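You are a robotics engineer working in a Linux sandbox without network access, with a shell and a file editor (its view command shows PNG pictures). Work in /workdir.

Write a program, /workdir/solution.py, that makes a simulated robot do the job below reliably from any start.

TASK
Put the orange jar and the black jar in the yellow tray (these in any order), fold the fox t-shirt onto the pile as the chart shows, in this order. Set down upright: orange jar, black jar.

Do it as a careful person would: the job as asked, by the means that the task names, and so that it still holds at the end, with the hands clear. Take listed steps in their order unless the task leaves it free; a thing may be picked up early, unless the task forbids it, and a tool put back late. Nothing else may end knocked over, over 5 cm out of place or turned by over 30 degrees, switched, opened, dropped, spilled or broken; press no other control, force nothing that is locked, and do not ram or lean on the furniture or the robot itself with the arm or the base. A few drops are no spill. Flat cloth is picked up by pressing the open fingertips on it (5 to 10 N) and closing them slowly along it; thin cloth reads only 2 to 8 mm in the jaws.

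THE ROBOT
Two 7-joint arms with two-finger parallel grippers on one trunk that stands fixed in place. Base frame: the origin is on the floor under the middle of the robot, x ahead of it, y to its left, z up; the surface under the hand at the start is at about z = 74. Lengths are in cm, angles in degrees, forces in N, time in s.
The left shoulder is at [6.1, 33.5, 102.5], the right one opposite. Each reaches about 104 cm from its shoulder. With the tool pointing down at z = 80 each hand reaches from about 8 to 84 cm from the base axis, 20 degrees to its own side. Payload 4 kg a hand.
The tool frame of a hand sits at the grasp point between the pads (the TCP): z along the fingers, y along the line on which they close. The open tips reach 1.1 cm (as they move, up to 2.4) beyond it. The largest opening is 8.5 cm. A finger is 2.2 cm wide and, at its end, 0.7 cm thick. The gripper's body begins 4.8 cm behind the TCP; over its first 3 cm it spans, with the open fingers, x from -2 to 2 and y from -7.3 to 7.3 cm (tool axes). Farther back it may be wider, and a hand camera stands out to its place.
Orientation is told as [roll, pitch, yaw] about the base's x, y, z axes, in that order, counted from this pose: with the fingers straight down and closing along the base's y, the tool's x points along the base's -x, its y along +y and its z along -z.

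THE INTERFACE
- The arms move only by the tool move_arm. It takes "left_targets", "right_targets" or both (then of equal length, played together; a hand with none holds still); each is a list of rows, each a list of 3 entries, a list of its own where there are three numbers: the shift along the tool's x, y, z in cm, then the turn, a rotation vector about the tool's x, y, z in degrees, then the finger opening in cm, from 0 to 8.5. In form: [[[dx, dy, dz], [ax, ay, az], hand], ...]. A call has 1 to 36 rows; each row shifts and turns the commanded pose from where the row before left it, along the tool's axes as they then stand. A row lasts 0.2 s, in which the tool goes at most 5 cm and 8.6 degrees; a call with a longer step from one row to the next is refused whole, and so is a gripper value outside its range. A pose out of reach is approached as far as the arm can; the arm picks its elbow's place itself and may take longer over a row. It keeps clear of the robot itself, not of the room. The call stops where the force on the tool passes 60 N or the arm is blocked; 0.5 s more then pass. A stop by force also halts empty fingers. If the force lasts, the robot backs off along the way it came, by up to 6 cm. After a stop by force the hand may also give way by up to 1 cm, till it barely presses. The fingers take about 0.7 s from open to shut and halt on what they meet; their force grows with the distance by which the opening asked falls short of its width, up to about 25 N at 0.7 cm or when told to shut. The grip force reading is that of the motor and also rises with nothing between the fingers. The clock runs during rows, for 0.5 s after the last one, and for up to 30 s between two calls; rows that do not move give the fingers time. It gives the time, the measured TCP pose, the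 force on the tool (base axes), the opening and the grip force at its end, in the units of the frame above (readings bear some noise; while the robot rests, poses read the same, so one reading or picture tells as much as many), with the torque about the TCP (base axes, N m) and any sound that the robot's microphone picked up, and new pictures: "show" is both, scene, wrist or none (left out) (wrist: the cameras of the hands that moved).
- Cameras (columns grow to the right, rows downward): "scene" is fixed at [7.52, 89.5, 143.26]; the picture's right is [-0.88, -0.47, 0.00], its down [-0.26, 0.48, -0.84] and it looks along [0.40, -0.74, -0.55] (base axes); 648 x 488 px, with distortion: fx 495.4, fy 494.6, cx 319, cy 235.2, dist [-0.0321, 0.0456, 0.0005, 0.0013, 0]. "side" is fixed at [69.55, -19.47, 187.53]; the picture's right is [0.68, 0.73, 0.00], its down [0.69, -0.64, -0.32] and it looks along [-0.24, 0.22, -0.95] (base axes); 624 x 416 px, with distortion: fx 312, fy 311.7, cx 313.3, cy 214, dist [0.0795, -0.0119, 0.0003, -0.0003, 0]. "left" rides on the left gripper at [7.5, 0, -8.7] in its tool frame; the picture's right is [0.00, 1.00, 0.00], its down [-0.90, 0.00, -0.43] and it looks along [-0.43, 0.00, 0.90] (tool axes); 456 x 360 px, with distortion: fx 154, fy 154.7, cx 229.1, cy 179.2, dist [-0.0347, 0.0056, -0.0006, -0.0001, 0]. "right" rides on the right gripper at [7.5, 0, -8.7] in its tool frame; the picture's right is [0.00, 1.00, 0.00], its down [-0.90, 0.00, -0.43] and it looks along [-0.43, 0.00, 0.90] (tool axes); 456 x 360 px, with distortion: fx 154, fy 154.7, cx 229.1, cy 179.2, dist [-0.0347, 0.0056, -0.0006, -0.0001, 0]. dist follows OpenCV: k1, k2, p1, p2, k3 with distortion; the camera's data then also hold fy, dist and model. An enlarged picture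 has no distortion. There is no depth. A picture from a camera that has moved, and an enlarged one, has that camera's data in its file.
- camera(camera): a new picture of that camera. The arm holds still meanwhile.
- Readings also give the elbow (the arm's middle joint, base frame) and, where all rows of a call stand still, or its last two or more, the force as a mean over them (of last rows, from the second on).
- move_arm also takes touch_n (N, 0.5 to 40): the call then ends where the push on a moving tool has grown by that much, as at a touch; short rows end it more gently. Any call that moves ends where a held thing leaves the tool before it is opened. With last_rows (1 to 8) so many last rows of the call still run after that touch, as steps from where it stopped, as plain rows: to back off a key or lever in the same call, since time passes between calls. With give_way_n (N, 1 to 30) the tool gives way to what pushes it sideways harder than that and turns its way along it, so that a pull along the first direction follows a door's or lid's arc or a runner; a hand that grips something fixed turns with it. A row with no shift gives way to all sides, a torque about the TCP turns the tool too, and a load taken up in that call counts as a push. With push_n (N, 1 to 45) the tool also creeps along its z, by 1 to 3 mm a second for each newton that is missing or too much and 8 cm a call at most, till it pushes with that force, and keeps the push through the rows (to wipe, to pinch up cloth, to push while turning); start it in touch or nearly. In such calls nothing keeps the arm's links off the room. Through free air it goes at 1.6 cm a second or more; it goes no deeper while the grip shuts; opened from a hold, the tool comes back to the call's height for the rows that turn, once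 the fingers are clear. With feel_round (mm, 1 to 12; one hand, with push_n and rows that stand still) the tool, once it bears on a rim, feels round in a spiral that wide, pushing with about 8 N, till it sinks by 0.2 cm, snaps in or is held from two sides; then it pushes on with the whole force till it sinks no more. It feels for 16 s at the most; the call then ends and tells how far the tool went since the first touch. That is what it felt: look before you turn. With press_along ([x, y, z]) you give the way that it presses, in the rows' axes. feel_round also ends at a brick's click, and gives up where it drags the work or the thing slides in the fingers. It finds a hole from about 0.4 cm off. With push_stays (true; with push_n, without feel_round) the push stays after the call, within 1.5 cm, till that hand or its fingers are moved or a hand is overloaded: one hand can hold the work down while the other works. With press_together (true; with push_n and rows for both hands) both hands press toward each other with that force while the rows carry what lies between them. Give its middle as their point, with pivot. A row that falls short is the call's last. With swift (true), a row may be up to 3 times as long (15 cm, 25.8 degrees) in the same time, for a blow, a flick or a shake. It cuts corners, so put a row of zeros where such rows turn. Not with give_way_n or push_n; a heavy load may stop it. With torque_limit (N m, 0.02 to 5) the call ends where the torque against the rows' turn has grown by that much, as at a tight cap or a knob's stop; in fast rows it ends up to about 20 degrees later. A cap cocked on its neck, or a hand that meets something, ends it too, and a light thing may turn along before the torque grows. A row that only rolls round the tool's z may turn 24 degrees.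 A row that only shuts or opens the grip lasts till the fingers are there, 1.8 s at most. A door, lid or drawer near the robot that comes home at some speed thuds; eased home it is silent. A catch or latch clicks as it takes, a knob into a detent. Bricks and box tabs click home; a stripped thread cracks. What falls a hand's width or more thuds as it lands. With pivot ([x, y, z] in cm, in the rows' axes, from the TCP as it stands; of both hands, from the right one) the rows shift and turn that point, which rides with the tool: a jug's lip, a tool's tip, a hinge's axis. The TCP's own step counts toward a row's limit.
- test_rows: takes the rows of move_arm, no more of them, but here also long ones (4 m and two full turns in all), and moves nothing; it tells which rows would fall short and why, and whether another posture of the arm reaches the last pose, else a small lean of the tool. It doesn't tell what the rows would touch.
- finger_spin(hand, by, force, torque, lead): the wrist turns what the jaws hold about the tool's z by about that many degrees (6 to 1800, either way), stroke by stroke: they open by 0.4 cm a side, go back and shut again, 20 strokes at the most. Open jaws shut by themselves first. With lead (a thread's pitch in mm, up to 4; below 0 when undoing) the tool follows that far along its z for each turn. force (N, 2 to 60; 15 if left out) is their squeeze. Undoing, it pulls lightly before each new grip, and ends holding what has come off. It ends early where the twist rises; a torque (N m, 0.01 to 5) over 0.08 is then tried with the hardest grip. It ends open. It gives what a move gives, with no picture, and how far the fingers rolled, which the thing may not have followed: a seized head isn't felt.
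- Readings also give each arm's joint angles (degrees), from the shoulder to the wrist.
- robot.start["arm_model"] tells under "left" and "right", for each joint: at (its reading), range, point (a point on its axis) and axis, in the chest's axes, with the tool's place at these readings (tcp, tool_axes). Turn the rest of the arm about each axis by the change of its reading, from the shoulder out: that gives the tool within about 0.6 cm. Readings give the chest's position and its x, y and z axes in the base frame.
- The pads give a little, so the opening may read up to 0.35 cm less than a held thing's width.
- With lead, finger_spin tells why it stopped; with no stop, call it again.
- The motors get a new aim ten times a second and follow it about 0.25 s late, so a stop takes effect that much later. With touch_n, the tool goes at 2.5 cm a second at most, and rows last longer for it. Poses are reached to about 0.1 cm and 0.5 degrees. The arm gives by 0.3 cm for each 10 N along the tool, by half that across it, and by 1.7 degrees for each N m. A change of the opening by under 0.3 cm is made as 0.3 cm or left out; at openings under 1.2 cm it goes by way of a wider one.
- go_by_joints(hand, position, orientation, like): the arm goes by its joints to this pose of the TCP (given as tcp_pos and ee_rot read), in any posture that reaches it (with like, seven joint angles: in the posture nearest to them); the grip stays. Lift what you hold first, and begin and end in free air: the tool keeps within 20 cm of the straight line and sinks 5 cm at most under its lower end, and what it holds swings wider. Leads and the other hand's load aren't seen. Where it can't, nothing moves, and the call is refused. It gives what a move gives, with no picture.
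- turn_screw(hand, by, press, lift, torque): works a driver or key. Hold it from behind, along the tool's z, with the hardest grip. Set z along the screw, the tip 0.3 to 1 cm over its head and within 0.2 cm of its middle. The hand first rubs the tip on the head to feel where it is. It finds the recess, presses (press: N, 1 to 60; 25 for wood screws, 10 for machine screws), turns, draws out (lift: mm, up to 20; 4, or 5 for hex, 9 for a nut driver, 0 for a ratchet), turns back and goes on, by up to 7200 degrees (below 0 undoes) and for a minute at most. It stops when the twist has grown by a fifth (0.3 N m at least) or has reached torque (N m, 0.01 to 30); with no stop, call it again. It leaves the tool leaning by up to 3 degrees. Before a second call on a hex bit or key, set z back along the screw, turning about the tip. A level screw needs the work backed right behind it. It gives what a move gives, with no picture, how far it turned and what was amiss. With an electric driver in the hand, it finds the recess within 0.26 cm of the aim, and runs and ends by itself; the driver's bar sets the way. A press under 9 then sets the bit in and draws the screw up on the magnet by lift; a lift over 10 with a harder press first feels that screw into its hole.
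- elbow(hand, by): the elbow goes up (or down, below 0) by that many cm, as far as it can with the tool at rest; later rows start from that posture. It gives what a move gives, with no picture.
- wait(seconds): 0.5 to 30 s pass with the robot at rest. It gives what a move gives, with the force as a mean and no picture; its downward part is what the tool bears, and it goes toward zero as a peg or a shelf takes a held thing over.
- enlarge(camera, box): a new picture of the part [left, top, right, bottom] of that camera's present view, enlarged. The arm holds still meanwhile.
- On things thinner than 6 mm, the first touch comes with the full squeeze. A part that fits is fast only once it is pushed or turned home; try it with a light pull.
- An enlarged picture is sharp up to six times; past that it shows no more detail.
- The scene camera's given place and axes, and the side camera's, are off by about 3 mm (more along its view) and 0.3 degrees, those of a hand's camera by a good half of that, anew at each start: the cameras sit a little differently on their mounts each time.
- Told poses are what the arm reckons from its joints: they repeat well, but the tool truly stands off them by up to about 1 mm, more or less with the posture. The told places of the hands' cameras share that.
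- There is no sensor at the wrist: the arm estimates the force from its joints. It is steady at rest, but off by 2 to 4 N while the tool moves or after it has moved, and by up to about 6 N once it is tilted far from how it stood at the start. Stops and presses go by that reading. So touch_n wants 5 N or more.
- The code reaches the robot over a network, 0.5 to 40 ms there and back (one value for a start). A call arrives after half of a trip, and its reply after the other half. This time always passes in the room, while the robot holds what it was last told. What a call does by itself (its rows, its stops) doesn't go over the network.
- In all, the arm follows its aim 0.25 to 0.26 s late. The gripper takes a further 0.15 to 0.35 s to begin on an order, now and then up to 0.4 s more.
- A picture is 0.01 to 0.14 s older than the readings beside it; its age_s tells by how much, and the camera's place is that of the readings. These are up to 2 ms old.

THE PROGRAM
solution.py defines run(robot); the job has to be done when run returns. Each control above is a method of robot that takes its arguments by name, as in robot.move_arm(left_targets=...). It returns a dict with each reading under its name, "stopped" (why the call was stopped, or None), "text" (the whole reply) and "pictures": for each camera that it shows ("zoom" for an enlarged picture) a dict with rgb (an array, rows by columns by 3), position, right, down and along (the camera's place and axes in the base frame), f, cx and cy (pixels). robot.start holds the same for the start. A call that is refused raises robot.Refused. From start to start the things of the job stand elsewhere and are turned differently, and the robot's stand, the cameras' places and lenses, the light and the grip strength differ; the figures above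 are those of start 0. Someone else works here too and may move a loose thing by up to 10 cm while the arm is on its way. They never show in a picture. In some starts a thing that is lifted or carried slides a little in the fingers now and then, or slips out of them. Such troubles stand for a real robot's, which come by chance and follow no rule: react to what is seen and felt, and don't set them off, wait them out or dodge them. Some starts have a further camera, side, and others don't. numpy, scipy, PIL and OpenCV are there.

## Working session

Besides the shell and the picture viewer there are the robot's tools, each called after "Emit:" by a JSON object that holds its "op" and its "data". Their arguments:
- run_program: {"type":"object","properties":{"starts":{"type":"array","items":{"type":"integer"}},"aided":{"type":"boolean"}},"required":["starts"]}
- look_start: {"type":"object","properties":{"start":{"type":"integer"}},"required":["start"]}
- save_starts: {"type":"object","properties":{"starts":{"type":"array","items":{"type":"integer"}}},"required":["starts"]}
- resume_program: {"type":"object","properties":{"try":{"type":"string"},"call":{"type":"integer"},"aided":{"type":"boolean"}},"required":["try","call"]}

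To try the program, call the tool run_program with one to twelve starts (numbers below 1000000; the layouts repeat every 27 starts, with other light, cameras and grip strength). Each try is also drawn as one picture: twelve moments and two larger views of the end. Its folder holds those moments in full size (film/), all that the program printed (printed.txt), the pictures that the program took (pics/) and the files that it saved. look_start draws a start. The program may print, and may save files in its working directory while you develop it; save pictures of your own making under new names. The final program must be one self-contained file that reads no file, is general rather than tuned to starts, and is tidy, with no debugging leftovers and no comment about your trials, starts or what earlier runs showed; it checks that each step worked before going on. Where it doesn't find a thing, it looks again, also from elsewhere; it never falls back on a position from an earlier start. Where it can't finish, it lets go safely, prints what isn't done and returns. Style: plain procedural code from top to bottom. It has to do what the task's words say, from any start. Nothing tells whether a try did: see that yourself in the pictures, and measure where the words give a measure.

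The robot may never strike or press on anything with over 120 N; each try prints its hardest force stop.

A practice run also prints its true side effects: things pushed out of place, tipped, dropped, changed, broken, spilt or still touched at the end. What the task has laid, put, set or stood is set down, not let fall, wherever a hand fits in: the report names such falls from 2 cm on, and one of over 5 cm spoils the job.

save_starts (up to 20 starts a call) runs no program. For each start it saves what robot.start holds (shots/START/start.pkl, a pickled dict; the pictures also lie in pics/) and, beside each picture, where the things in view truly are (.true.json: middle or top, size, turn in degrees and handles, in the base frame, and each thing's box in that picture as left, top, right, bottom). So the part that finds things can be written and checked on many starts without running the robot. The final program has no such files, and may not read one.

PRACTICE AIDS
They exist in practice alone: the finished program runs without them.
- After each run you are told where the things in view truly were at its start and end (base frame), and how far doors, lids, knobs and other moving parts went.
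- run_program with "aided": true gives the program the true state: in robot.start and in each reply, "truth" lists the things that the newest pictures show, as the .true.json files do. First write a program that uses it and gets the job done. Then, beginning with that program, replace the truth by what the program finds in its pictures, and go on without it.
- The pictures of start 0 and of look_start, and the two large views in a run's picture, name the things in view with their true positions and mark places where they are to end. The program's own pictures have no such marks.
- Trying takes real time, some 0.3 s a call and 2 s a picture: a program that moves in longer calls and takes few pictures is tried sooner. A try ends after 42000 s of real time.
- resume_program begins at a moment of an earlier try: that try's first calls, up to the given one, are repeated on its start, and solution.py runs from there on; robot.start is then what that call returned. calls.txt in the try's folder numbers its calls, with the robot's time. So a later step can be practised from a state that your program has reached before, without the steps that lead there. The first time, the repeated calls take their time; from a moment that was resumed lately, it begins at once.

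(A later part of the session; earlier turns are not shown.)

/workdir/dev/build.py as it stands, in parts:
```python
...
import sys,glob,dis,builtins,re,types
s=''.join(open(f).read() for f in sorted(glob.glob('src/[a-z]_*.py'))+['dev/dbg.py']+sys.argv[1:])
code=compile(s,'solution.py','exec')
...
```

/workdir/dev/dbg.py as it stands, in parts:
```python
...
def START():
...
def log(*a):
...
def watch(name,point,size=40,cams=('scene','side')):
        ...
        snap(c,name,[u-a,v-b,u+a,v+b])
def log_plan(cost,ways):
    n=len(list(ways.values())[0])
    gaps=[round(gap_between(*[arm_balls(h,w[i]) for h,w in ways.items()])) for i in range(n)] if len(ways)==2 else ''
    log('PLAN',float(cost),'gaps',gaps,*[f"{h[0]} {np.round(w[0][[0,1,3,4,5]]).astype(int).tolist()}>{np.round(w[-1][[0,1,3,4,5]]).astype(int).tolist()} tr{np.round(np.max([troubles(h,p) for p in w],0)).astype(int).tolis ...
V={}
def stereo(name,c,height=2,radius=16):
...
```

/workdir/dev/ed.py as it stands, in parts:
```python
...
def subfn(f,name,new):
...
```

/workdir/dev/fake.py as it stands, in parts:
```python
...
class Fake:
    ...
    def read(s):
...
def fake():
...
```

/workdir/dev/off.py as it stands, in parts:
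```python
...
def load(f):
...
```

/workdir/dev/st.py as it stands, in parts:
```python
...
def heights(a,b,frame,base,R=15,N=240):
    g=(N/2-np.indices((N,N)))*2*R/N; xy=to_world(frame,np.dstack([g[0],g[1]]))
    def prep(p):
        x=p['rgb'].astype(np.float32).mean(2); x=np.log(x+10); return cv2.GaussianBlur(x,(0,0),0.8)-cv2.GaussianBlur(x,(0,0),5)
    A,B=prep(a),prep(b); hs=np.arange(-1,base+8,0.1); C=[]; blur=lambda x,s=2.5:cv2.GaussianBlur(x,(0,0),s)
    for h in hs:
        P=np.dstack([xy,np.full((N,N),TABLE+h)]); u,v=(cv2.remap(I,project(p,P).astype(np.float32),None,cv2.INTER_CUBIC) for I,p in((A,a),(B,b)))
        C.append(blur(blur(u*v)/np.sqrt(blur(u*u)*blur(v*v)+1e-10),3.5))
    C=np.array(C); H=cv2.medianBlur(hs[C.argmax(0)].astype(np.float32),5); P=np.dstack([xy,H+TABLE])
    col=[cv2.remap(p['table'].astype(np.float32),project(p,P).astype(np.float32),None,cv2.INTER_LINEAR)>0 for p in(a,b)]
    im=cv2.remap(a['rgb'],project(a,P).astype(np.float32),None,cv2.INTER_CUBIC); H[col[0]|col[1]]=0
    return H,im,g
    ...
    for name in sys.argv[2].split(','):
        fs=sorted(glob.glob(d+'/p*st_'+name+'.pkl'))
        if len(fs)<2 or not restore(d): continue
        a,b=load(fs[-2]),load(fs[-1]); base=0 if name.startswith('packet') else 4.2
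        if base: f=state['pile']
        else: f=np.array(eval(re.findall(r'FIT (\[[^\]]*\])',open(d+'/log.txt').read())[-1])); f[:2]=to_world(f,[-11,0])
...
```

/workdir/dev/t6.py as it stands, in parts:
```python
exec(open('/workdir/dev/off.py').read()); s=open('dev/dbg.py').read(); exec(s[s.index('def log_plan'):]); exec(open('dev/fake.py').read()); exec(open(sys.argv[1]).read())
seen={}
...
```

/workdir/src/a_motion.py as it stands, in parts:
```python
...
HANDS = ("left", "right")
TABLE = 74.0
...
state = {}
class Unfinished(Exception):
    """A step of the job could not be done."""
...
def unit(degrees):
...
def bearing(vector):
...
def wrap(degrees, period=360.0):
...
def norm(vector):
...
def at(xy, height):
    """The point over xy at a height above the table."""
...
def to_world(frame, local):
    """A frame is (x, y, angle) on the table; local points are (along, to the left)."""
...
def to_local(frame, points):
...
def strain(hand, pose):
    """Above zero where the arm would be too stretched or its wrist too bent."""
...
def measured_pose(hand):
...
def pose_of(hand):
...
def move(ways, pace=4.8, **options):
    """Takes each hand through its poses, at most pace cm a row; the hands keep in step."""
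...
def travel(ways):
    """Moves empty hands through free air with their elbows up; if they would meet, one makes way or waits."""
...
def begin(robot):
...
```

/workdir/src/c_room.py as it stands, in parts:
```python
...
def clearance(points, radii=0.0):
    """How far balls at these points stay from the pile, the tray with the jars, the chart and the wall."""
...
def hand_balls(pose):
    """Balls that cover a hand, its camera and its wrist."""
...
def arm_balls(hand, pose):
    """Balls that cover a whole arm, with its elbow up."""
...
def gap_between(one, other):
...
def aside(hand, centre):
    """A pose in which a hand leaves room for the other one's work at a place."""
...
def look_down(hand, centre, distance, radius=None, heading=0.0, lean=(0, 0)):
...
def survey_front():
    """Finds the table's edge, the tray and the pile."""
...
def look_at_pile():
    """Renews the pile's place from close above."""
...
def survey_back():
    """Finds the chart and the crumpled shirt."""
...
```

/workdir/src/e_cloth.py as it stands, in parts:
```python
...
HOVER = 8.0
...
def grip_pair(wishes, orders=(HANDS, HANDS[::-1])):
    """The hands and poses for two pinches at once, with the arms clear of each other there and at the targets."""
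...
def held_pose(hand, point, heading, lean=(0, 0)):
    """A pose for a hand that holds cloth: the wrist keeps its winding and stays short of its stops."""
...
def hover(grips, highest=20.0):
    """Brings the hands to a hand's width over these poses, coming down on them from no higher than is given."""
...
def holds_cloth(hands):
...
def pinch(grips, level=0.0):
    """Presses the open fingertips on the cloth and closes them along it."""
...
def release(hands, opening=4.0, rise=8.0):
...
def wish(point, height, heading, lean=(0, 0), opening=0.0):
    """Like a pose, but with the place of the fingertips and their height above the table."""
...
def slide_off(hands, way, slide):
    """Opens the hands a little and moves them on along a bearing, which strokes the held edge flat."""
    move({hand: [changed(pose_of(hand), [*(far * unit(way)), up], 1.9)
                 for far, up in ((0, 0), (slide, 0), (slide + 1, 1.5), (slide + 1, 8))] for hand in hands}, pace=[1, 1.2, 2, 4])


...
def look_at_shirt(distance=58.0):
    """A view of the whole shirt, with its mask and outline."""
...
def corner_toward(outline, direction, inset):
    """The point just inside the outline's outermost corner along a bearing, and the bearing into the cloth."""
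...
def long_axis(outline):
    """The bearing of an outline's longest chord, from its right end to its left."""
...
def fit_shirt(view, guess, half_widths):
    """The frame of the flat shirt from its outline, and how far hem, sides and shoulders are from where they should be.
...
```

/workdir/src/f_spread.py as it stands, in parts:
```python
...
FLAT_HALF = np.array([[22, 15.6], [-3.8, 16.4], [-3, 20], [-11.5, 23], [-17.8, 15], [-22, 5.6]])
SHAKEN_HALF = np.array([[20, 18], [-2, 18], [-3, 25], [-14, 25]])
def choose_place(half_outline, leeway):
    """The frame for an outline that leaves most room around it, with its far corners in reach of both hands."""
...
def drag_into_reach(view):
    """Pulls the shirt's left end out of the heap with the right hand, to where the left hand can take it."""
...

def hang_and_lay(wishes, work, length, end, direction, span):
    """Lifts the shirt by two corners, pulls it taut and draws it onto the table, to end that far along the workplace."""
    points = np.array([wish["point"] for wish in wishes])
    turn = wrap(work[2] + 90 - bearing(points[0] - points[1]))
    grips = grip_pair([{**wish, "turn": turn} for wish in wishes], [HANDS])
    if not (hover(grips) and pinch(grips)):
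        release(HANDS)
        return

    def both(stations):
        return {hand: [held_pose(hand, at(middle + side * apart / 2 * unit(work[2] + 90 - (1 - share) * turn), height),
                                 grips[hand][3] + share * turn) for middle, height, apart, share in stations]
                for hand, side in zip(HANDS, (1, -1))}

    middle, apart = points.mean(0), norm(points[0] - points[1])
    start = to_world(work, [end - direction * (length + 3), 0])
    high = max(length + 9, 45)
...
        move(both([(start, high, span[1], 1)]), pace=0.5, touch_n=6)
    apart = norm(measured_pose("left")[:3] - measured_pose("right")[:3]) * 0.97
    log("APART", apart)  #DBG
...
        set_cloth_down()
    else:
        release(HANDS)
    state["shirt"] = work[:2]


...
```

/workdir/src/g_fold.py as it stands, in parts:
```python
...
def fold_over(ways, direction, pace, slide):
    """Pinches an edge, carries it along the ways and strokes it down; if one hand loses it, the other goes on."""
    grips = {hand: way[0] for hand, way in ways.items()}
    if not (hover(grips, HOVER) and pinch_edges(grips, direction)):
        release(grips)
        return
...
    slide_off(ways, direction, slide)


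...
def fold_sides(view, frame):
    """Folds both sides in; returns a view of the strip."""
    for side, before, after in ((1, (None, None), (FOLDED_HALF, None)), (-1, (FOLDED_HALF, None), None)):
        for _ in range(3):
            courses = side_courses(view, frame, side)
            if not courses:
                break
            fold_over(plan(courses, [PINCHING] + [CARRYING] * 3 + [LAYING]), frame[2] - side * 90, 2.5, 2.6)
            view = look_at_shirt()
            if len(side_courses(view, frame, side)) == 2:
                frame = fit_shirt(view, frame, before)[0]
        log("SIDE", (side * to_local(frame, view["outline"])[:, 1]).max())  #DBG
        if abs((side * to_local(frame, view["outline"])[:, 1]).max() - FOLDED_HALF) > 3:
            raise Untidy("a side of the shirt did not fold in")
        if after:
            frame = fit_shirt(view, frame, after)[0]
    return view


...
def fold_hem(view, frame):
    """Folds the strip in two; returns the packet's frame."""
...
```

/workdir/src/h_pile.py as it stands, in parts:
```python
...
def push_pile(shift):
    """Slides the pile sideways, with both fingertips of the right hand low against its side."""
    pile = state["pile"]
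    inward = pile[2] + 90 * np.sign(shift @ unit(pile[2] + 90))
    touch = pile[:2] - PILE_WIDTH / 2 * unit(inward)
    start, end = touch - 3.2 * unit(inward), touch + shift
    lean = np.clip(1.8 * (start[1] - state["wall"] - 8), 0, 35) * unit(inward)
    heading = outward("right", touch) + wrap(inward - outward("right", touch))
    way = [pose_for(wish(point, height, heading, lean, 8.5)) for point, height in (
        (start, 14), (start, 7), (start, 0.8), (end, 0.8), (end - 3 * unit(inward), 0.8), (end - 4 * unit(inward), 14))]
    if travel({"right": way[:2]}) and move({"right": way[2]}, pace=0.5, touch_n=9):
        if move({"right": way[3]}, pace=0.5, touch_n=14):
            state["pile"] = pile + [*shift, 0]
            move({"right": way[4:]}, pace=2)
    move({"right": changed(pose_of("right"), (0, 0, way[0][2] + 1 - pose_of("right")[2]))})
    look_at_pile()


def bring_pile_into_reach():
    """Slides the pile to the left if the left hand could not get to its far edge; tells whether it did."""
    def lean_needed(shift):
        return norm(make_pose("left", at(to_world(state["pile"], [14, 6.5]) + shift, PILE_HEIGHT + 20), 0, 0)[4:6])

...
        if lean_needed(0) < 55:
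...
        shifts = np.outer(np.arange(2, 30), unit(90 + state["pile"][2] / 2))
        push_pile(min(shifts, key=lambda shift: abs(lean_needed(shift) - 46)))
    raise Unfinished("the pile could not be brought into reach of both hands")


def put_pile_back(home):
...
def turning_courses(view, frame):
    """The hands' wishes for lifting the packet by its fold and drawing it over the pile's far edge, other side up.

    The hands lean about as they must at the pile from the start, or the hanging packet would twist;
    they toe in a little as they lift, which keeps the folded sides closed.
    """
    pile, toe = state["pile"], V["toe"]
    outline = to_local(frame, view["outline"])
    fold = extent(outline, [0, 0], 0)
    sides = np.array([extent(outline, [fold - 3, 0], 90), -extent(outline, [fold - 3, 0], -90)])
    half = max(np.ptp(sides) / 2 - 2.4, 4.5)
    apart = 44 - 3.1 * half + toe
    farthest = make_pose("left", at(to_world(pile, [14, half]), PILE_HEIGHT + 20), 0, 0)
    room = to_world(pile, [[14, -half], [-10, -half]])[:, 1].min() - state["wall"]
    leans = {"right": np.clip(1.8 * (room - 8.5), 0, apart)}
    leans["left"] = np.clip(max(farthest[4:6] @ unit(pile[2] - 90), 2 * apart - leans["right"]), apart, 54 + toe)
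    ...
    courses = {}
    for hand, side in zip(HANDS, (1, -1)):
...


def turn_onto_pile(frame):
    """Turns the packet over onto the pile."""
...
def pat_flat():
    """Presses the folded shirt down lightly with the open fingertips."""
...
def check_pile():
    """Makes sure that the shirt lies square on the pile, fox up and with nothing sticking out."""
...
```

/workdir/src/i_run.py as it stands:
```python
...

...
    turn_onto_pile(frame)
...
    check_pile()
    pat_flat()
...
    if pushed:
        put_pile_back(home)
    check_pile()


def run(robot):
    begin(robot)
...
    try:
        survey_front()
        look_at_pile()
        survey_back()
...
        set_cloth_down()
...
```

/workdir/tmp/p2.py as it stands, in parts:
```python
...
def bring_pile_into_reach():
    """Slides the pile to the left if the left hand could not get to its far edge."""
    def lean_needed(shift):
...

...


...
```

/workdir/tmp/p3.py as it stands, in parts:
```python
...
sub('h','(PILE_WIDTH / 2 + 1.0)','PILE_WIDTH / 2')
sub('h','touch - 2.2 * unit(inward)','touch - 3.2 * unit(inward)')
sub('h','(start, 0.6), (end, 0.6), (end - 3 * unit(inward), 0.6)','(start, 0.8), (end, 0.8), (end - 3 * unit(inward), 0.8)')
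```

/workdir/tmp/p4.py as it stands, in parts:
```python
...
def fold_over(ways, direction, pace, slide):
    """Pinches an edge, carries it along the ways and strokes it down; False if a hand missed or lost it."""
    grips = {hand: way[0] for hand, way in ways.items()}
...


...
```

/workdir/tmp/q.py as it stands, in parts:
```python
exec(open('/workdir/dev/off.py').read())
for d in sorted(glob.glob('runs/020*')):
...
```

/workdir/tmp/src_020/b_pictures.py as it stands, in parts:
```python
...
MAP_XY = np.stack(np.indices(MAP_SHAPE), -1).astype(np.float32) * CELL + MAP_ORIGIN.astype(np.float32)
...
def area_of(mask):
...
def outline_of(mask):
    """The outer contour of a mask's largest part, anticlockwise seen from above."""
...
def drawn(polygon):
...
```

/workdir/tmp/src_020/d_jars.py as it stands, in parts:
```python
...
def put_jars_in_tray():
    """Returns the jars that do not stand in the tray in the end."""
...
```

```bash
cd /workdir && ls src && grep -c "def set_cloth_down" src/e_cloth.py && grep -h APART runs/01[68]*/log.txt runs/020*/log.txt | awk '{printf "%.0f ", $4/0.97}'; echo; cat > tmp/p5.py <<'E'
import sys; sys.path.insert(0,'dev'); from ed import *
sub('g','''    for _ in range(3):
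        if move({hand: way[1:] for hand, way in ways.items()}, pace=pace):
            break
        ways = {hand: way[-2:] for hand, way in ways.items()}
    held = holds_cloth(ways)
    slide_off(ways, direction, slide)
    return held
''','''    if not move({hand: way[1:] for hand, way in ways.items()}, pace=pace) and not holds_cloth(ways):
        move({hand: way[-1] for hand, way in ways.items()}, pace=pace)
    slide_off(ways, direction, slide)
''')
sub('g','''strokes it down; False if a hand missed or lost it."""''','''strokes it down; if one hand loses it, the other goes on."""''')
sub('g','''        release(grips)
        return False
''','''        release(grips)
        return
''')
subfn('f','hang_and_lay','''
def hang_and_lay(wishes, work, length, end, direction, span):
    """Lifts the shirt by two corners, pulls it taut and draws it onto the table, to end that far along the workplace."""
    points = np.array([wish["point"] for wish in wishes])
    turn = wrap(work[2] + 90 - bearing(points[0] - points[1]))
    grips = grip_pair([{**wish, "turn": turn} for wish in wishes], [HANDS])
    if not (hover(grips) and pinch(grips)):
        release(HANDS)
        return

    def both(stations):
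        return {hand: [held_pose(hand, at(middle + side * apart / 2 * unit(work[2] + 90 - (1 - share) * turn), height),
                                 grips[hand][3] + share * turn) for middle, height, apart, share in stations]
                for hand, side in zip(HANDS, (1, -1))}

    middle, apart = points.mean(0), norm(points[0] - points[1])
    start = to_world(work, [end - direction * (length + 3), 0])
    high = max(length + 9, 45)
    if not move(both([(middle, 9, apart, 0), (middle + 0.2 * (work[:2] - middle), high, apart, 0.5), (start, high, span[0], 1)])):
        move(both([(start, high, span[0], 1)]))
    if holds_cloth(HANDS):
        move(both([(start, high, span[1], 1)]), pace=0.5, touch_n=6)
    apart = norm(measured_pose("left")[:3] - measured_pose("right")[:3]) * 0.97
    log("APART", apart)  #DBG
    move(both([(to_world(work, [end - direction * back, 0]), height, apart, 1) for back, height in (
        (length + 3, high), (length + 2, length + 4), (length / 2, length / 2 + 1), (4, 5), (0, 2.9))]), pace=4)
    if pose_of("left")[2] > TABLE + 5:
        set_cloth_down()
    else:
        release(HANDS)
    state["shirt"] = work[:2]


def spread_shirt():
    """Gets the shirt flat and face down: first by its cuffs, then by its hem corners. Returns a view of it and its frame."""
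    work, shaken = choose_place(FLAT_HALF, 6), choose_place(SHAKEN_HALF, 10)
    log("WORK", work, shaken)  #DBG
    tolerance = 0.8
    view = look_at_shirt(46)
    for _ in range(10):
        outline, area, axis = view["outline"], area_of(view["mask"]), long_axis(view["outline"])
        log("STAGE", area, np.ptp(outline @ unit(axis)), axis)  #DBG
        if area > 1200:
            frame, misses = fit_shirt(view, [*state["shirt"], work[2]], (None, None))
            log("FIT", frame, np.abs(misses).mean())  #DBG
            if np.abs(misses).mean() < tolerance:
                return view, frame
            tolerance += 0.3
        if area > 680:
            corners = [corner_toward(outline, shaken[2] + turn, 2.6)[0] for turn in (36, -30)]
            hang_and_lay([dict(point=corner, closing=shaken[2] + 90, opening=3) for corner in corners], work, 41, 20, 1, (24, 31))
        elif np.ptp(outline @ unit(axis)) > 29:
            cuffs = [corner_toward(outline, direction, 1.7) for direction in (axis, axis + 183)]
            hang_and_lay([dict(point=cuff, closing=inward + 90, opening=3.8, leeway=60, camera_side=inward + 180)
                          for cuff, inward in cuffs], shaken, 30, -11, -1, (39, 45))
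        else:
            drag_into_reach(view)
        view = look_at_shirt()
    raise Unfinished("the shirt could not be spread flat")
''')
open('src/i_run.py','w').write('''# ---------------------------------------------------------------- the job

def fold_shirt_onto_pile():
    home = state["pile"].copy()
    view, frame = spread_shirt()
    view = fold_sides(view, frame)
    frame = fold_hem(view, frame)
    pushed = bring_pile_into_reach()
    turn_onto_pile(frame)
    stereo("pile0", state["pile"], 7)  #DBG
    check_pile()
    pat_flat()
    stereo("pile", state["pile"], 7)  #DBG
    if pushed:
        put_pile_back(home)
    check_pile()


def run(robot):
    begin(robot)
    undone = ["the jars are not in the tray", "the shirt is not folded onto the pile"]
    try:
        survey_front()
        look_at_pile()
        survey_back()
        if put_jars_in_tray():
            raise Unfinished("a jar could not be set upright in the tray")
        undone.pop(0)
        fold_shirt_onto_pile()
        if put_jars_in_tray():
            print("Not done: the jars no longer stand in the tray.")
    except (Unfinished, robot.Refused) as reason:
        log("UNFINISHED", reason)  #DBG
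        print(f"Not done: {'; '.join(undone)} ({reason}).")
        set_cloth_down()
    travel({hand: aside(hand, (0, 0)) for hand in HANDS})
    watch("end", at(state["pile"], 5), 13, cams=("scene",))  #DBG
''')
sub('h','''    for _ in range(3):
        if lean_needed(0) < 55:
            return
''','''    for pushes in range(4):
        if lean_needed(0) < 55:
            return pushes > 0
''')
sub('h','''to its far edge."""''','''to its far edge; tells whether it did."""''')
E
python3 tmp/p5.py
```

```text
a_motion.py
b_pictures.py
c_room.py
d_jars.py
e_cloth.py
f_spread.py
g_fold.py
h_pile.py
1
47 28 47 26 47 28 47 28 47 28 45 29 46 27 47 30 46 28 44 27 43 27 46 44 25 46 30 46 29 46 30 46 27 43 28 46 29 46 29 44 29 44 27 46 28 42 28 46 30 45 29 45 30 46 30 46 29 45 28 45 29 45 28 44 30 46 30 45 29 44 29 
```

```bash
cd /workdir
cat > dev/e15.py <<'E'
def setV(k):
    V.update(press=0.2,hline=7.6,sline=7.8,hend=[-1.2,-1.2,-2.2][k%3],toe=12,tslide=3,tbite=[0.7,1.2][k%2],topen=[3.6,4][k%2],
             path=[(14,25),(14,20),(8.5,18.5),(-1,10.5),(-6.2,5),(-8.2,2.2)],patlevel=[1.3,1.3,1.7,1.7][k%4],patw=6,
             pats=[(4.5,-1.5),(4.5,1.5),(1.5,1.5),(1.5,-1.5),(-2,-1.5),(-2,1.5)])
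_run=run
def run(robot):
    setV(START()//27%12); state['reading']=robot.start; log(V)
    try: _run(robot)
    except Exception as e:
        import traceback; log(traceback.format_exc()); print('EXC',e)
E
cat > dev/t12.py <<'E'
exec(open('/workdir/dev/off.py').read()); s=open('dev/dbg.py').read(); exec(s[s.index('def log_plan'):]); exec(open('dev/fake.py').read()); exec(open(sys.argv[1]).read())
from multiprocessing import Pool
L=pickle.load(open('tmp/L.pkl','rb')); H=np.array([[22,15.6],[-3.8,16.4],[-2.5,20],[-11.5,19.5],[-17.8,15],[-22,5.6]]); O=np.vstack([H,H[::-1]*[1,-1]])
def look(*a,**k): return None
def look_at_pile(): look_down("right", state["pile"][:2] + [3, 0], 44, heading=90)
def check_pile(): look_at_pile()
def stereo(*a): pass
def look_at_shirt(distance=58):
    f=state['f']; n=state['n']; m=drawn(to_world(f,O)); l=to_local(f,MAP_XY)
    if n>0: m&=l[...,1]<8.5
    if n>1: m&=l[...,1]>-8.5
    if n>2: m&=l[...,0]<0.5
    c=state['shirt']=MAP_XY[m].mean(0); look_down("left" if c[1]>12 else "right",c,distance)
    return {'mask':m,'outline':outline_of(m).astype(float)}
def spread_shirt(): return look_at_shirt(),state['f']
_fo=fold_over
def fold_over(*a): _fo(*a); state['n']+=1
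def log_plan(cost,ways): state['out'].append('P%.0f'%cost)
def log_move(ways,track):
    n=len(list(track.values())[0]); T={h:track.get(h,[pose_of(h)]*n) for h in HANDS}
    g=min(gap_between(*[arm_balls(h,T[h][i]) for h in HANDS]) for i in range(n)); c=min(clearance(*hand_balls(p))[hand_balls(p)[1]>2].min() for h in ways for p in T[h]); st=max(strain(h,p) for h in ways for p in T[h])
    if g<3.5 or c<1 or st>1: state['out'].append('%s/%s(g%.1f c%.1f s%.1f)'%(sys._getframe(3).f_code.co_name,sys._getframe(2).f_code.co_name,g,c,st))
def one(k):
    state.clear(); state.update(L[k]); fake(); setV(0); state.update(f=L[k]['work']+[1.5,0,-3],n=0,out=[k]); fold_shirt_onto_pile(); travel({hand: aside(hand, (0, 0)) for hand in HANDS}); return state['out']
for o in Pool().map(one,eval(sys.argv[2])): print(*o)
E
python3 dev/build.py dev/e15.py && time python3 dev/t12.py dev/e15.py "range(27)"
```

```text
built 1562
0 P2 P4 P21 P10
1 P7 P1 fold_over/slide_off(g3.4 c4.2 s-8.4) look_down/travel(g3.4 c8.3 s-1.9) P6 P11
2 P3 P1 P2 P1
3 P1 P3 P10 P1
4 P1 fold_over/slide_off(g3.5 c2.0 s-3.3) look_down/travel(g3.5 c5.2 s-1.0) P18 P31 P5
5 P6 P1 fold_over/slide_off(g3.4 c3.2 s-7.6) look_down/travel(g3.4 c7.1 s-0.0) P7 P1
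6 P13 P1 P3 P1
7 P9 P1 fold_over/slide_off(g8.1 c4.5 s3.8) look_down/travel(g7.5 c7.7 s3.8) P41 P3 turn_onto_pile/slide_off(g4.6 c0.3 s-19.5) look_down/travel(g4.6 c0.3 s-9.2)
8 P21 P1 fold_over/slide_off(g3.3 c3.9 s-5.3) look_down/travel(g3.3 c7.0 s-0.9) P6 P1
9 P0 fold_over/slide_off(g3.5 c5.5 s-8.3) look_down/travel(g3.5 c8.6 s-0.3) P11 P3 push_pile/travel(g24.7 c0.6 s-1.3) bring_pile_into_reach/push_pile(g55.5 c0.6 s-6.2) bring_pile_into_reach/push_pile(g54.8 c0.6 s-6.9) P2
10 P10 P1 P15 P1
11 P5 P2 P3 P1
12 P9 P2 P3 P3
13 P3 P1 P13 P1
14 P19 P1 fold_over/slide_off(g3.3 c8.4 s-5.9) look_down/travel(g3.3 c11.5 s-0.9) P4 P1
15 P4 P1 P3 P1
16 P2 P2 P2 P1 turn_onto_pile/slide_off(g8.0 c0.6 s-18.9) look_down/travel(g8.0 c0.6 s-9.0)
17 P5 P3 P4 P0
18 P5 P3 P7 P2
19 P1 P9 P18 fold_over/pinch_edges(g6.1 c0.7 s0.4) fold_over/pinch_edges(g6.0 c0.7 s0.2) P1
20 P0 P8 P8 P5
21 P2 P2 P2 P0
22 P4 P4 P9 P3 turn_onto_pile/slide_off(g9.0 c1.0 s-18.3) look_down/travel(g9.0 c1.0 s-8.7)
23 P6 P1 P21 P6
24 P0 P4 hover/travel(g3.1 c5.4 s-0.7) P13 P1 turn_onto_pile/slide_off(g1.5 c3.5 s-10.2) look_down/travel(g1.5 c3.5 s-9.7)
25 P11 P1 fold_over/slide_off(g3.4 c2.4 s-8.7) look_down/travel(g3.4 c5.8 s-1.3) P14 P1 turn_onto_pile/slide_off(g6.7 c0.1 s-19.7) look_down/travel(g6.7 c0.1 s-9.4)
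26 P2 P8 P14 push_pile/travel(g24.9 c-0.6 s-1.2) bring_pile_into_reach/push_pile(g55.7 c-0.6 s-16.9) bring_pile_into_reach/push_pile(g55.7 c-0.6 s-17.8) P2
real	1m23.754s
user	2m31.651s
sys	0m0.794s
```

```bash
cd /workdir && cat > tmp/p6.py <<'E'
import sys; sys.path.insert(0,'dev'); from ed import *
sub('e','(slide + 1, 1.5), (slide + 1, 8))] for hand in hands}, pace=[1, 1.2, 2, 4])','(slide + 1, 1.5), (slide, 4), (0, HOVER))] for hand in hands},\n         pace=[1, 1.2, 2, 4, 4])')
sub('h','[[14, -half], [-10, -half]]','[[14, -half], [-13, -half]]')
sub('h','touch - 3.2 * unit(inward)','touch - 2.2 * unit(inward)')
sub('h','np.clip(1.8 * (start[1] - state["wall"] - 8), 0, 35)','np.clip(1.8 * (start[1] - state["wall"] - 10), -8, 35)')
E
python3 tmp/p6.py; python3 dev/build.py dev/e15.py && python3 dev/t12.py dev/e15.py "[7,9,24,25,26,8]"; python3 -c "
print([27*(85+i)+l for i,l in enumerate([4,9,20,26,0,1,23,19,14,10,6,2])])"
```

```text
built 1563
7 P9 P1 fold_over/slide_off(g8.1 c4.5 s3.0) look_down/travel(g7.5 c7.7 s1.1) P41 P3 turn_onto_pile/slide_off(g6.1 c0.3 s-18.8)
9 P0 P11 P3 P2
24 P0 P4 hover/travel(g3.1 c5.4 s-0.7) P13 P1 turn_onto_pile/slide_off(g3.2 c4.5 s-10.7)
25 P11 P1 P14 P1 turn_onto_pile/slide_off(g8.2 c0.3 s-20.1)
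26 P2 P8 P14 P2
8 P21 P1 P6 P1
[2299, 2331, 2369, 2402, 2403, 2431, 2480, 2503, 2525, 2548, 2571, 2594]
```

```bash
cd /workdir && sed -i 's/tslide=3/tslide=2.2/' dev/e15.py && python3 dev/build.py dev/e15.py && rm -rf tmp/src_022 && cp -r src tmp/src_022
```

```text
built 1563
```

Emit:
{"op": "run_program", "data": {"starts": [2299,2331,2369,2402,2403,2431,2480,2503,2525,2548,2571,2594], "aided": true}}

```text
start 2299: the program ran to its end; ended at 334 s after 183 calls; force stops 0; side effects: none; picture: runs/022_start2299/film.png
truly, at the start (base frame, cm): orange jar middle [35.5, 18.4, 76.6], turned -84.0 degrees; jar tray top [57.6, 5.1, 74.4], turned -110.0 degrees; black jar middle [39.9, 10.0, 76.6], turned -59.0 degrees; fox t-shirt middle [70.7, -67.5, 77.6], its own corners (two of the hem, then the upper outer ends) [[62.8, -67.3, 74.2], [70.0, -66.4, 74.2], [75.3, -76.8, 74.1], [65.4, -59.1, 74.1]], the middle of its top edge [78.9, -68.9, 74.5], 19% lying open; yellow tray middle [57.6, 5.1, 75.2], turned -110.0 degrees; folded shirt middle [40.0, -69.8, 77.1], turned -96.0 degrees; folded shirt middle [41.0, -70.1, 75.0], turned -99.0 degrees
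truly, at the end (base frame, cm): orange jar middle [59.2, 8.4, 77.0], turned -168.0 degrees; jar tray top [57.6, 5.1, 74.4], turned -110.0 degrees; black jar middle [56.1, 1.2, 77.0], turned 43.0 degrees; fox t-shirt middle [39.3, -68.4, 79.5], its own corners (two of the hem, then the upper outer ends) [[49.2, -60.3, 75.2], [46.3, -73.8, 78.4], [37.8, -73.0, 79.2], [46.6, -63.0, 78.7]], the middle of its top edge [49.1, -73.7, 78.3], 29% lying open; folding chart middle [81.7, -32.1, 87.3], turned -92.0 degrees; yellow tray middle [57.6, 5.1, 75.2], turned -110.0 degrees; folded shirt middle [39.9, -68.6, 77.1], turned -101.0 degrees; folded shirt middle [40.7, -69.4, 75.0], turned -99.0 degrees
Not done: the shirt is not folded onto the pile (the shirt does not lie square on the pile).

start 2331: the program ran to its end; ended at 340 s after 180 calls; force stops 0; side effects: none; picture: runs/022_start2331/film.png
truly, at the start (base frame, cm): orange jar middle [36.5, 15.8, 76.6], turned -111.0 degrees; jar tray top [53.9, 15.8, 74.4], turned -78.0 degrees; black jar middle [39.5, 5.6, 76.6], turned -91.0 degrees; fox t-shirt middle [66.0, -67.3, 77.6], its own corners (two of the hem, then the upper outer ends) [[58.1, -67.0, 74.2], [65.3, -66.2, 74.2], [70.5, -76.7, 74.1], [60.8, -58.8, 74.1]], the middle of its top edge [74.2, -68.8, 74.5], 19% lying open; yellow tray middle [53.9, 15.8, 75.2], turned -78.0 degrees; folded shirt middle [43.0, -72.1, 77.1], turned -84.0 degrees; folded shirt middle [44.1, -71.2, 75.0], turned -87.0 degrees
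truly, at the end (base frame, cm): orange jar middle [53.2, 19.2, 77.0], turned -158.0 degrees; jar tray top [53.9, 15.8, 74.4], turned -78.0 degrees; black jar middle [54.6, 12.1, 77.0], turned 51.0 degrees; fox t-shirt middle [41.8, -72.4, 79.6], its own corners (two of the hem, then the upper outer ends) [[52.8, -65.8, 78.9], [51.6, -74.1, 78.6], [46.6, -76.4, 79.9], [42.0, -71.6, 79.5]], the middle of its top edge [52.2, -71.1, 78.8], 25% lying open; yellow tray middle [53.9, 15.8, 75.2], turned -78.0 degrees; folding chart middle [88.8, -31.5, 87.3], turned -93.0 degrees

start 2369: the program ran to its end; ended at 308 s after 174 calls; force stops 0; side effects: none; picture: runs/022_start2369/film.png
truly, at the start (base frame, cm): orange jar middle [33.5, 28.6, 76.6], turned -107.0 degrees; jar tray top [57.0, 19.5, 74.4], turned -114.0 degrees; black jar middle [40.0, 20.4, 76.6], turned -104.0 degrees; fox t-shirt middle [71.2, -56.5, 77.6], its own corners (two of the hem, then the upper outer ends) [[63.6, -54.5, 74.2], [70.8, -55.3, 74.2], [73.6, -66.6, 74.1], [67.9, -47.1, 74.1]], the middle of its top edge [78.9, -59.7, 74.5], 20% lying open; yellow tray middle [57.0, 19.5, 75.2], turned -114.0 degrees; folded shirt middle [41.3, -60.6, 77.1], turned -105.0 degrees; folded shirt middle [42.3, -60.5, 75.0], turned -108.0 degrees; folding chart middle [85.5, -21.6, 87.3], turned -97.0 degrees
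truly, at the end (base frame, cm): orange jar middle [55.4, 15.8, 77.0], turned -31.0 degrees; jar tray top [57.0, 19.5, 74.4], turned -114.0 degrees; black jar middle [58.7, 22.8, 77.0], turned -179.0 degrees; fox t-shirt middle [39.0, -59.5, 79.6], its own corners (two of the hem, then the upper outer ends) [[50.5, -58.3, 78.5], [46.2, -64.4, 78.6], [38.7, -62.5, 79.3], [39.5, -64.4, 81.0]], the middle of its top edge [49.8, -61.7, 78.3], 25% lying open; yellow tray middle [57.0, 19.5, 75.2], turned -114.0 degrees; folded shirt middle [40.8, -59.9, 77.1], turned -106.0 degrees; folded shirt middle [41.7, -60.4, 75.0], turned -106.0 degrees; folding chart middle [85.5, -21.6, 87.3], turned -97.0 degrees

start 2402: the program ran to its end; ended at 305 s after 166 calls; force stops 0; side effects: none; picture: runs/022_start2402/film.png
truly, at the start (base frame, cm): orange jar middle [32.9, 24.6, 76.6], turned -83.0 degrees; jar tray top [55.9, 18.1, 74.4], turned -56.0 degrees; black jar middle [40.4, 18.9, 76.6], turned -111.0 degrees; fox t-shirt middle [70.8, -56.8, 77.6], its own corners (two of the hem, then the upper outer ends) [[62.9, -57.7, 74.2], [70.0, -55.8, 74.2], [76.5, -65.5, 74.1], [64.4, -49.2, 74.1]], the middle of its top edge [79.1, -57.2, 74.5], 20% lying open; yellow tray middle [55.9, 18.1, 75.2], turned -56.0 degrees; folded shirt middle [38.3, -63.9, 77.1], turned -93.0 degrees; folded shirt middle [39.3, -64.0, 75.0], turned -96.0 degrees; folding chart middle [85.9, -20.4, 87.3], turned -79.0 degrees
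truly, at the end (base frame, cm): orange jar middle [53.9, 20.9, 77.0], turned -121.0 degrees; jar tray top [55.9, 18.1, 74.4], turned -56.0 degrees; black jar middle [58.2, 14.8, 77.0], turned 39.0 degrees; fox t-shirt middle [38.1, -64.3, 79.5], its own corners (two of the hem, then the upper outer ends) [[48.7, -61.4, 78.6], [47.1, -69.8, 78.7], [37.8, -65.8, 78.9], [39.8, -61.6, 79.8]], the middle of its top edge [49.3, -65.0, 78.1], 26% lying open; yellow tray middle [55.9, 18.1, 75.2], turned -56.0 degrees; folded shirt middle [37.7, -63.8, 77.1], turned -93.0 degrees; folded shirt middle [38.9, -63.2, 75.0], turned -93.0 degrees; folding chart middle [85.9, -20.4, 87.3], turned -79.0 degrees

start 2403: the program ran to its end; ended at 282 s after 162 calls; force stops 0; side effects: none; picture: runs/022_start2403/film.png
truly, at the start (base frame, cm): orange jar middle [36.1, 47.5, 76.6], turned -117.0 degrees; jar tray top [55.8, 47.4, 74.4], turned -103.0 degrees; black jar middle [40.8, 39.0, 76.6], turned -89.0 degrees; fox t-shirt middle [71.7, -37.6, 77.6], its own corners (two of the hem, then the upper outer ends) [[64.4, -34.6, 74.2], [71.5, -36.3, 74.2], [72.7, -47.9, 74.1], [69.7, -27.9, 74.1]], the middle of its top edge [78.9, -41.8, 74.5], 19% lying open; yellow tray middle [55.8, 47.4, 75.2], turned -103.0 degrees
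truly, at the end (base frame, cm): orange jar middle [54.9, 44.1, 77.0], turned -64.0 degrees; jar tray top [55.8, 47.4, 74.4], turned -103.0 degrees; black jar middle [56.8, 51.2, 77.0], turned 179.0 degrees; fox t-shirt middle [37.6, -46.5, 79.5], its own corners (two of the hem, then the upper outer ends) [[49.7, -42.1, 79.0], [45.6, -53.7, 78.7], [39.7, -53.4, 79.1], [36.7, -44.9, 78.7]], the middle of its top edge [48.3, -48.3, 78.4], 26% lying open; folded shirt middle [39.0, -46.5, 77.1], turned -100.0 degrees; yellow tray middle [55.8, 47.4, 75.2], turned -103.0 degrees; folded shirt middle [40.0, -46.7, 75.0], turned -102.0 degrees

start 2431: the program ran to its end; ended at 248 s after 146 calls; force stops 0; side effects: none; picture: runs/022_start2431/film.png
truly, at the start (base frame, cm): orange jar middle [34.4, 45.2, 76.6], turned -81.0 degrees; jar tray top [53.0, 44.2, 74.4], turned -70.0 degrees; black jar middle [38.9, 37.1, 76.6], turned -84.0 degrees; fox t-shirt middle [69.6, -37.7, 77.6], its own corners (two of the hem, then the upper outer ends) [[62.3, -40.9, 74.2], [68.5, -37.0, 74.2], [77.7, -44.2, 74.1], [61.2, -32.4, 74.1]], the middle of its top edge [77.6, -35.5, 74.5], 20% lying open; yellow tray middle [53.0, 44.2, 75.2], turned -70.0 degrees
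truly, at the end (base frame, cm): orange jar middle [51.6, 47.6, 77.0], turned -172.0 degrees; jar tray top [53.1, 44.2, 74.4], turned -70.0 degrees; black jar middle [55.1, 40.2, 77.0], turned 41.0 degrees; fox t-shirt middle [40.9, -46.4, 79.5], its own corners (two of the hem, then the upper outer ends) [[51.0, -44.2, 78.8], [49.6, -50.8, 78.6], [42.9, -51.9, 79.2], [41.5, -45.3, 79.0]], the middle of its top edge [51.7, -48.4, 78.2], 26% lying open; folded shirt middle [40.8, -45.7, 77.1], turned -98.0 degrees; yellow tray middle [53.1, 44.2, 75.2], turned -70.0 degrees; folded shirt middle [41.8, -46.0, 75.0], turned -101.0 degrees

start 2480: the program ran to its end; ended at 255 s after 147 calls; force stops 0; side effects: none; picture: runs/022_start2480/film.png
truly, at the start (base frame, cm): orange jar middle [33.2, 44.6, 76.6], turned -117.0 degrees; jar tray top [56.0, 42.6, 74.4], turned -88.0 degrees; black jar middle [38.0, 35.1, 76.6], turned -91.0 degrees; fox t-shirt middle [68.7, -40.3, 77.6], its own corners (two of the hem, then the upper outer ends) [[61.1, -38.2, 74.2], [68.3, -39.1, 74.2], [70.8, -50.5, 74.1], [65.6, -30.9, 74.1]], the middle of its top edge [76.3, -43.7, 74.5], 19% lying open; yellow tray middle [56.0, 42.6, 75.2], turned -88.0 degrees; folded shirt middle [39.1, -46.2, 77.1], turned -81.0 degrees
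truly, at the end (base frame, cm): orange jar middle [56.1, 45.7, 77.0], turned 134.0 degrees; jar tray top [56.0, 42.6, 74.4], turned -88.0 degrees; black jar middle [55.6, 38.9, 77.0], turned 9.0 degrees; fox t-shirt middle [37.7, -47.3, 79.6], its own corners (two of the hem, then the upper outer ends) [[47.1, -37.9, 78.7], [48.7, -49.1, 78.7], [38.0, -49.9, 79.4], [37.8, -44.2, 79.2]], the middle of its top edge [48.4, -47.7, 79.0], 26% lying open; yellow tray middle [56.0, 42.6, 75.2], turned -88.0 degrees; folded shirt middle [39.1, -46.2, 77.1], turned -81.0 degrees; folded shirt middle [40.2, -45.1, 75.0], turned -84.0 degrees

start 2503: the program ran to its end; ended at 280 s after 164 calls; force stops 0; side effects: none; picture: runs/022_start2503/film.png
truly, at the start (base frame, cm): orange jar middle [38.3, 38.7, 76.6], turned -108.0 degrees; jar tray top [57.6, 32.7, 74.4], turned -108.0 degrees; black jar middle [45.0, 26.0, 76.6], turned -61.0 degrees; fox t-shirt middle [80.7, -45.3, 77.6], its own corners (two of the hem, then the upper outer ends) [[73.2, -47.8, 74.2], [79.7, -44.5, 74.2], [88.2, -52.5, 74.1], [72.8, -39.2, 74.1]], the middle of its top edge [88.9, -43.8, 74.5], 19% lying open; yellow tray middle [57.6, 32.7, 75.2], turned -108.0 degrees; folded shirt middle [42.8, -50.0, 77.1], turned -92.0 degrees; folded shirt middle [43.8, -49.9, 75.0], turned -94.0 degrees
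truly, at the end (base frame, cm): orange jar middle [56.6, 29.2, 77.0], turned -46.0 degrees; jar tray top [57.6, 32.7, 74.4], turned -108.0 degrees; black jar middle [59.1, 36.9, 77.0], turned -146.0 degrees; fox t-shirt middle [44.2, -49.3, 79.2], its own corners (two of the hem, then the upper outer ends) [[51.0, -40.4, 75.6], [52.2, -55.1, 78.9], [44.3, -52.6, 79.0], [50.2, -44.7, 78.7]], the middle of its top edge [54.5, -53.5, 77.5], 30% lying open; yellow tray middle [57.6, 32.7, 75.2], turned -108.0 degrees; folded shirt middle [42.8, -50.0, 77.1], turned -92.0 degrees; folded shirt middle [43.8, -49.9, 75.0], turned -94.0 degrees

start 2525: the program ran to its end; ended at 242 s after 148 calls; force stops 0; side effects: none; picture: runs/022_start2525/film.png
truly, at the start (base frame, cm): orange jar middle [40.4, 58.6, 76.6], turned -80.0 degrees; jar tray top [56.9, 51.0, 74.4], turned -86.0 degrees; black jar middle [46.0, 52.2, 76.6], turned -102.0 degrees; fox t-shirt middle [70.7, -23.5, 77.6], its own corners (two of the hem, then the upper outer ends) [[62.8, -23.3, 74.2], [70.0, -22.4, 74.2], [75.3, -32.8, 74.1], [65.3, -15.1, 74.1]], the middle of its top edge [78.9, -24.9, 74.5], 19% lying open; yellow tray middle [56.9, 51.0, 75.2], turned -86.0 degrees; folded shirt middle [44.5, -17.4, 77.1], turned -75.0 degrees; folded shirt middle [45.5, -16.2, 75.0], turned -78.0 degrees
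truly, at the end (base frame, cm): orange jar middle [56.8, 54.1, 77.0], turned 158.0 degrees; jar tray top [56.9, 51.0, 74.4], turned -86.0 degrees; black jar middle [56.8, 47.3, 77.0], turned -3.0 degrees; fox t-shirt middle [42.5, -18.0, 79.6], its own corners (two of the hem, then the upper outer ends) [[47.7, -9.9, 78.5], [53.5, -23.7, 78.6], [43.8, -19.4, 78.6], [44.3, -16.1, 80.4]], the middle of its top edge [54.0, -15.2, 78.3], 26% lying open; folded shirt middle [44.5, -17.4, 77.1], turned -75.0 degrees; folded shirt middle [45.5, -16.2, 75.0], turned -78.0 degrees; yellow tray middle [56.9, 51.0, 75.2], turned -86.0 degrees

start 2548: the program ran to its end; ended at 245 s after 146 calls; force stops 0; side effects: none; picture: runs/022_start2548/film.png
truly, at the start (base frame, cm): orange jar middle [36.2, 43.8, 76.6], turned -94.0 degrees; jar tray top [57.7, 47.4, 74.4], turned -63.0 degrees; black jar middle [41.1, 35.7, 76.6], turned -69.0 degrees; fox t-shirt middle [71.4, -35.7, 77.6], its own corners (two of the hem, then the upper outer ends) [[63.8, -33.7, 74.2], [71.0, -34.5, 74.2], [73.6, -45.9, 74.1], [68.2, -26.3, 74.1]], the middle of its top edge [79.1, -39.0, 74.5], 20% lying open; yellow tray middle [57.7, 47.4, 75.2], turned -63.0 degrees; folded shirt middle [39.3, -30.5, 77.1], turned -94.0 degrees; folded shirt middle [40.3, -30.5, 75.0], turned -96.0 degrees; folding chart middle [81.8, -2.6, 87.3], turned -98.0 degrees
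truly, at the end (base frame, cm): orange jar middle [55.9, 50.4, 77.0], turned -176.0 degrees; jar tray top [57.7, 47.4, 74.4], turned -63.0 degrees; black jar middle [59.4, 44.1, 77.0], turned 54.0 degrees; fox t-shirt middle [39.2, -31.0, 79.6], its own corners (two of the hem, then the upper outer ends) [[50.1, -26.4, 78.6], [48.0, -34.4, 79.2], [39.9, -27.3, 79.5], [41.5, -30.4, 80.5]], the middle of its top edge [50.4, -35.0, 78.2], 27% lying open; folded shirt middle [39.3, -30.5, 77.1], turned -94.0 degrees; folded shirt middle [40.3, -30.5, 75.0], turned -96.0 degrees; yellow tray middle [57.7, 47.4, 75.2], turned -63.0 degrees

start 2571: the program ran to its end; ended at 237 s after 146 calls; force stops 0; side effects: none; picture: runs/022_start2571/film.png
truly, at the start (base frame, cm): orange jar middle [38.2, 62.0, 76.6], turned -103.0 degrees; jar tray top [58.1, 49.7, 74.4], turned -119.0 degrees; black jar middle [42.5, 51.2, 76.6], turned -103.0 degrees; fox t-shirt middle [73.4, -16.1, 77.6], its own corners (two of the hem, then the upper outer ends) [[66.0, -13.2, 74.2], [73.2, -14.8, 74.2], [74.5, -26.4, 74.1], [71.3, -6.4, 74.1]], the middle of its top edge [80.6, -20.3, 74.5], 19% lying open; yellow tray middle [58.1, 49.7, 75.2], turned -119.0 degrees; folded shirt middle [42.2, -24.4, 77.1], turned -86.0 degrees; folded shirt middle [43.4, -23.7, 75.0], turned -89.0 degrees
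truly, at the end (base frame, cm): orange jar middle [59.9, 52.8, 77.0], turned 96.0 degrees; jar tray top [58.1, 49.7, 74.4], turned -119.0 degrees; black jar middle [56.4, 46.2, 77.0], turned -87.0 degrees; fox t-shirt middle [40.7, -24.3, 79.6], its own corners (two of the hem, then the upper outer ends) [[51.7, -19.4, 78.8], [51.3, -26.1, 79.0], [42.7, -25.3, 79.1], [40.9, -22.0, 80.0]], the middle of its top edge [52.1, -25.5, 79.4], 25% lying open; folded shirt middle [42.2, -24.4, 77.1], turned -86.0 degrees; folded shirt middle [43.4, -23.7, 75.0], turned -89.0 degrees; yellow tray middle [58.1, 49.7, 75.2], turned -119.0 degrees

start 2594: the program ran to its end; ended at 230 s after 130 calls; force stops 0; side effects: none; picture: runs/022_start2594/film.png
truly, at the start (base frame, cm): orange jar middle [34.7, 37.3, 76.6], turned -104.0 degrees; jar tray top [53.1, 33.2, 74.4], turned -66.0 degrees; black jar middle [37.5, 25.4, 76.6], turned -68.0 degrees; fox t-shirt middle [71.6, -51.2, 77.6], its own corners (two of the hem, then the upper outer ends) [[63.8, -50.1, 74.2], [71.1, -50.0, 74.2], [75.0, -61.0, 74.1], [67.3, -42.2, 74.1]], the middle of its top edge [79.6, -53.5, 74.5], 19% lying open; folded shirt middle [43.5, -34.3, 77.1], turned -91.0 degrees; folded shirt middle [44.5, -34.1, 75.0], turned -94.0 degrees; yellow tray middle [53.1, 33.2, 75.2], turned -66.0 degrees
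truly, at the end (base frame, cm): orange jar middle [51.7, 36.6, 77.0], turned -177.0 degrees; jar tray top [53.1, 33.2, 74.4], turned -66.0 degrees; black jar middle [55.1, 29.2, 77.0], turned 61.0 degrees; fox t-shirt middle [44.7, -33.4, 79.5], its own corners (two of the hem, then the upper outer ends) [[53.5, -24.8, 76.3], [49.7, -41.7, 79.5], [45.0, -39.3, 80.5], [52.0, -27.9, 79.5]], the middle of its top edge [55.6, -34.3, 77.1], 30% lying open; folded shirt middle [43.5, -34.3, 77.1], turned -91.0 degrees; folded shirt middle [44.5, -34.1, 75.0], turned -94.0 degrees; yellow tray middle [53.1, 33.2, 75.2], turned -66.0 degrees
Not done: the shirt is not folded onto the pile (the shirt does not lie square on the pile).
```

```bash
cd /workdir; python3 - <<'E'
s=open('/workdir/dev/st.py').read()
s=s.replace("fs=sorted(glob.glob(d+'/p*st_'+name+'.pkl'))","fs=sorted(glob.glob(d+'/p*st_'+name+'.pkl')) or sorted(glob.glob(d+'/p*st_'+name+'0.pkl'))")
s=s.replace("if base: f=state['pile']","if base: t=open(d+'/log.txt').read(); f=np.array(eval(re.findall(r'PILE (\\[.*\\])',t[:t.index('st_pile')])[-1]))")
s=s.replace("H[col[0]|col[1]]=0","H[cv2.morphologyEx((col[0]|col[1]).astype(np.uint8),cv2.MORPH_OPEN,np.ones((1,1)))*((abs(g[0])>9)|(abs(g[1])>7.5))>0]=0")
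open('/workdir/dev/st.py','w').write(s)
E
python3 dev/st.py 022 pile 4; cp tmp/a.jpg tmp/b.jpg; for d in runs/022*; do echo ${d: -4} $(grep -h CHECK $d/log.txt | cut -d' ' -f4-) top $(awk '/st_pile0/{a=l} /st_pile$/{b=l} /TRUE/{l=$NF} END{print a,b}' $d/log.txt) $(grep -h "FIT\|SIDE\|BOX" $d/log.txt | cut -d' ' -f3- | sed 's/\[.*\]//'); done
```

```text
2299 [0.93, -1.78] -12.07 2.57 [0.26, 0.15] -0.3 3.97 top 82.8] 81.8] FIT 0.5099999904632568 SIDE 7.9 SIDE 8.13 BOX 43.72 16.89 BOX 22.75 18.06
2331 [0.52, -0.03] 1.14 -0.12 [0.45, 0.06] -0.04 -0.06 top 82.4] 81.8] FIT 0.6000000238418579 SIDE 8.89 SIDE 8.32 BOX 43.44 17.27 BOX 22.0 17.6
2369 [0.24, 0.85] 2.09 0.82 [0.44, 0.05] 0.09 0.68 top 82.8] 81.9] FIT 0.47999998927116394 SIDE 8.56 SIDE 8.53 BOX 44.33 17.33 BOX 21.8 18.2
2402 [2.13, -0.43] -2.3 0.35 [0.29, 0.14] 0.09 0.91 top 81.8] 81.3] FIT 0.47999998927116394 SIDE 8.2 SIDE 7.83 BOX 43.62 16.45 BOX 21.5 17.3
2403 [0.39, -0.15] -0.18 0.47 [0.34, -0.15] -1.13 0.43 top 81.7] 81.6] FIT 0.7599999904632568 SIDE 8.76 SIDE 8.51 BOX 43.4 17.2 BOX 43.11 17.74 BOX 43.09 18.34 BOX 23.59 17.47
2431 [2.57, -0.86] -2.66 0.37 [2.6, -0.87] -1.95 0.45 top 81.9] 81.6] FIT 0.5199999809265137 SIDE 8.04 SIDE 8.16 BOX 43.8 16.6 BOX 21.47 17.05
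2480 [-0.45, -1.91] -0.15 0.78 [-0.43, -2.11] -1.96 0.84 top 81.9] 81.6] FIT 0.5199999809265137 SIDE 8.79 SIDE 7.55 BOX 44.1 16.48 BOX 22.26 17.37
2503 [3.21, -1.45] -6.95 2.97 [3.21, -1.53] -6.52 2.87 top 82.0] 81.7] FIT 0.4399999976158142 SIDE 8.86 SIDE 7.94 BOX 44.4 16.8 BOX 43.8 16.8 BOX 21.27 17.89
2525 [0.81, 0.31] -0.9 1.8 [1.09, -0.05] -1.84 1.69 top 82.5] 82.2] FIT 0.5699999928474426 SIDE 7.91 SIDE 8.13 BOX 43.77 16.78 BOX 21.8 17.59
2548 [1.96, -1.83] -9.69 0.75 [2.01, -1.83] -9.41 0.8 top 82.5] 81.6] FIT 0.5400000214576721 SIDE 7.78 SIDE 8.66 BOX 44.0 17.0 BOX 21.91 18.07
2571 [0.33, -0.76] -0.83 0.34 [0.38, -0.62] 0.43 0.27 top 82.2] 81.9] FIT 0.49000000953674316 SIDE 8.61 SIDE 7.82 BOX 44.08 17.05 BOX 22.35 17.02
2594 [3.71, 0.15] 1.71 3.27 top 82.4] FIT 0.7699999809265137 SIDE 8.25 SIDE 8.75 BOX 43.8 17.2 BOX 22.09 17.67
```

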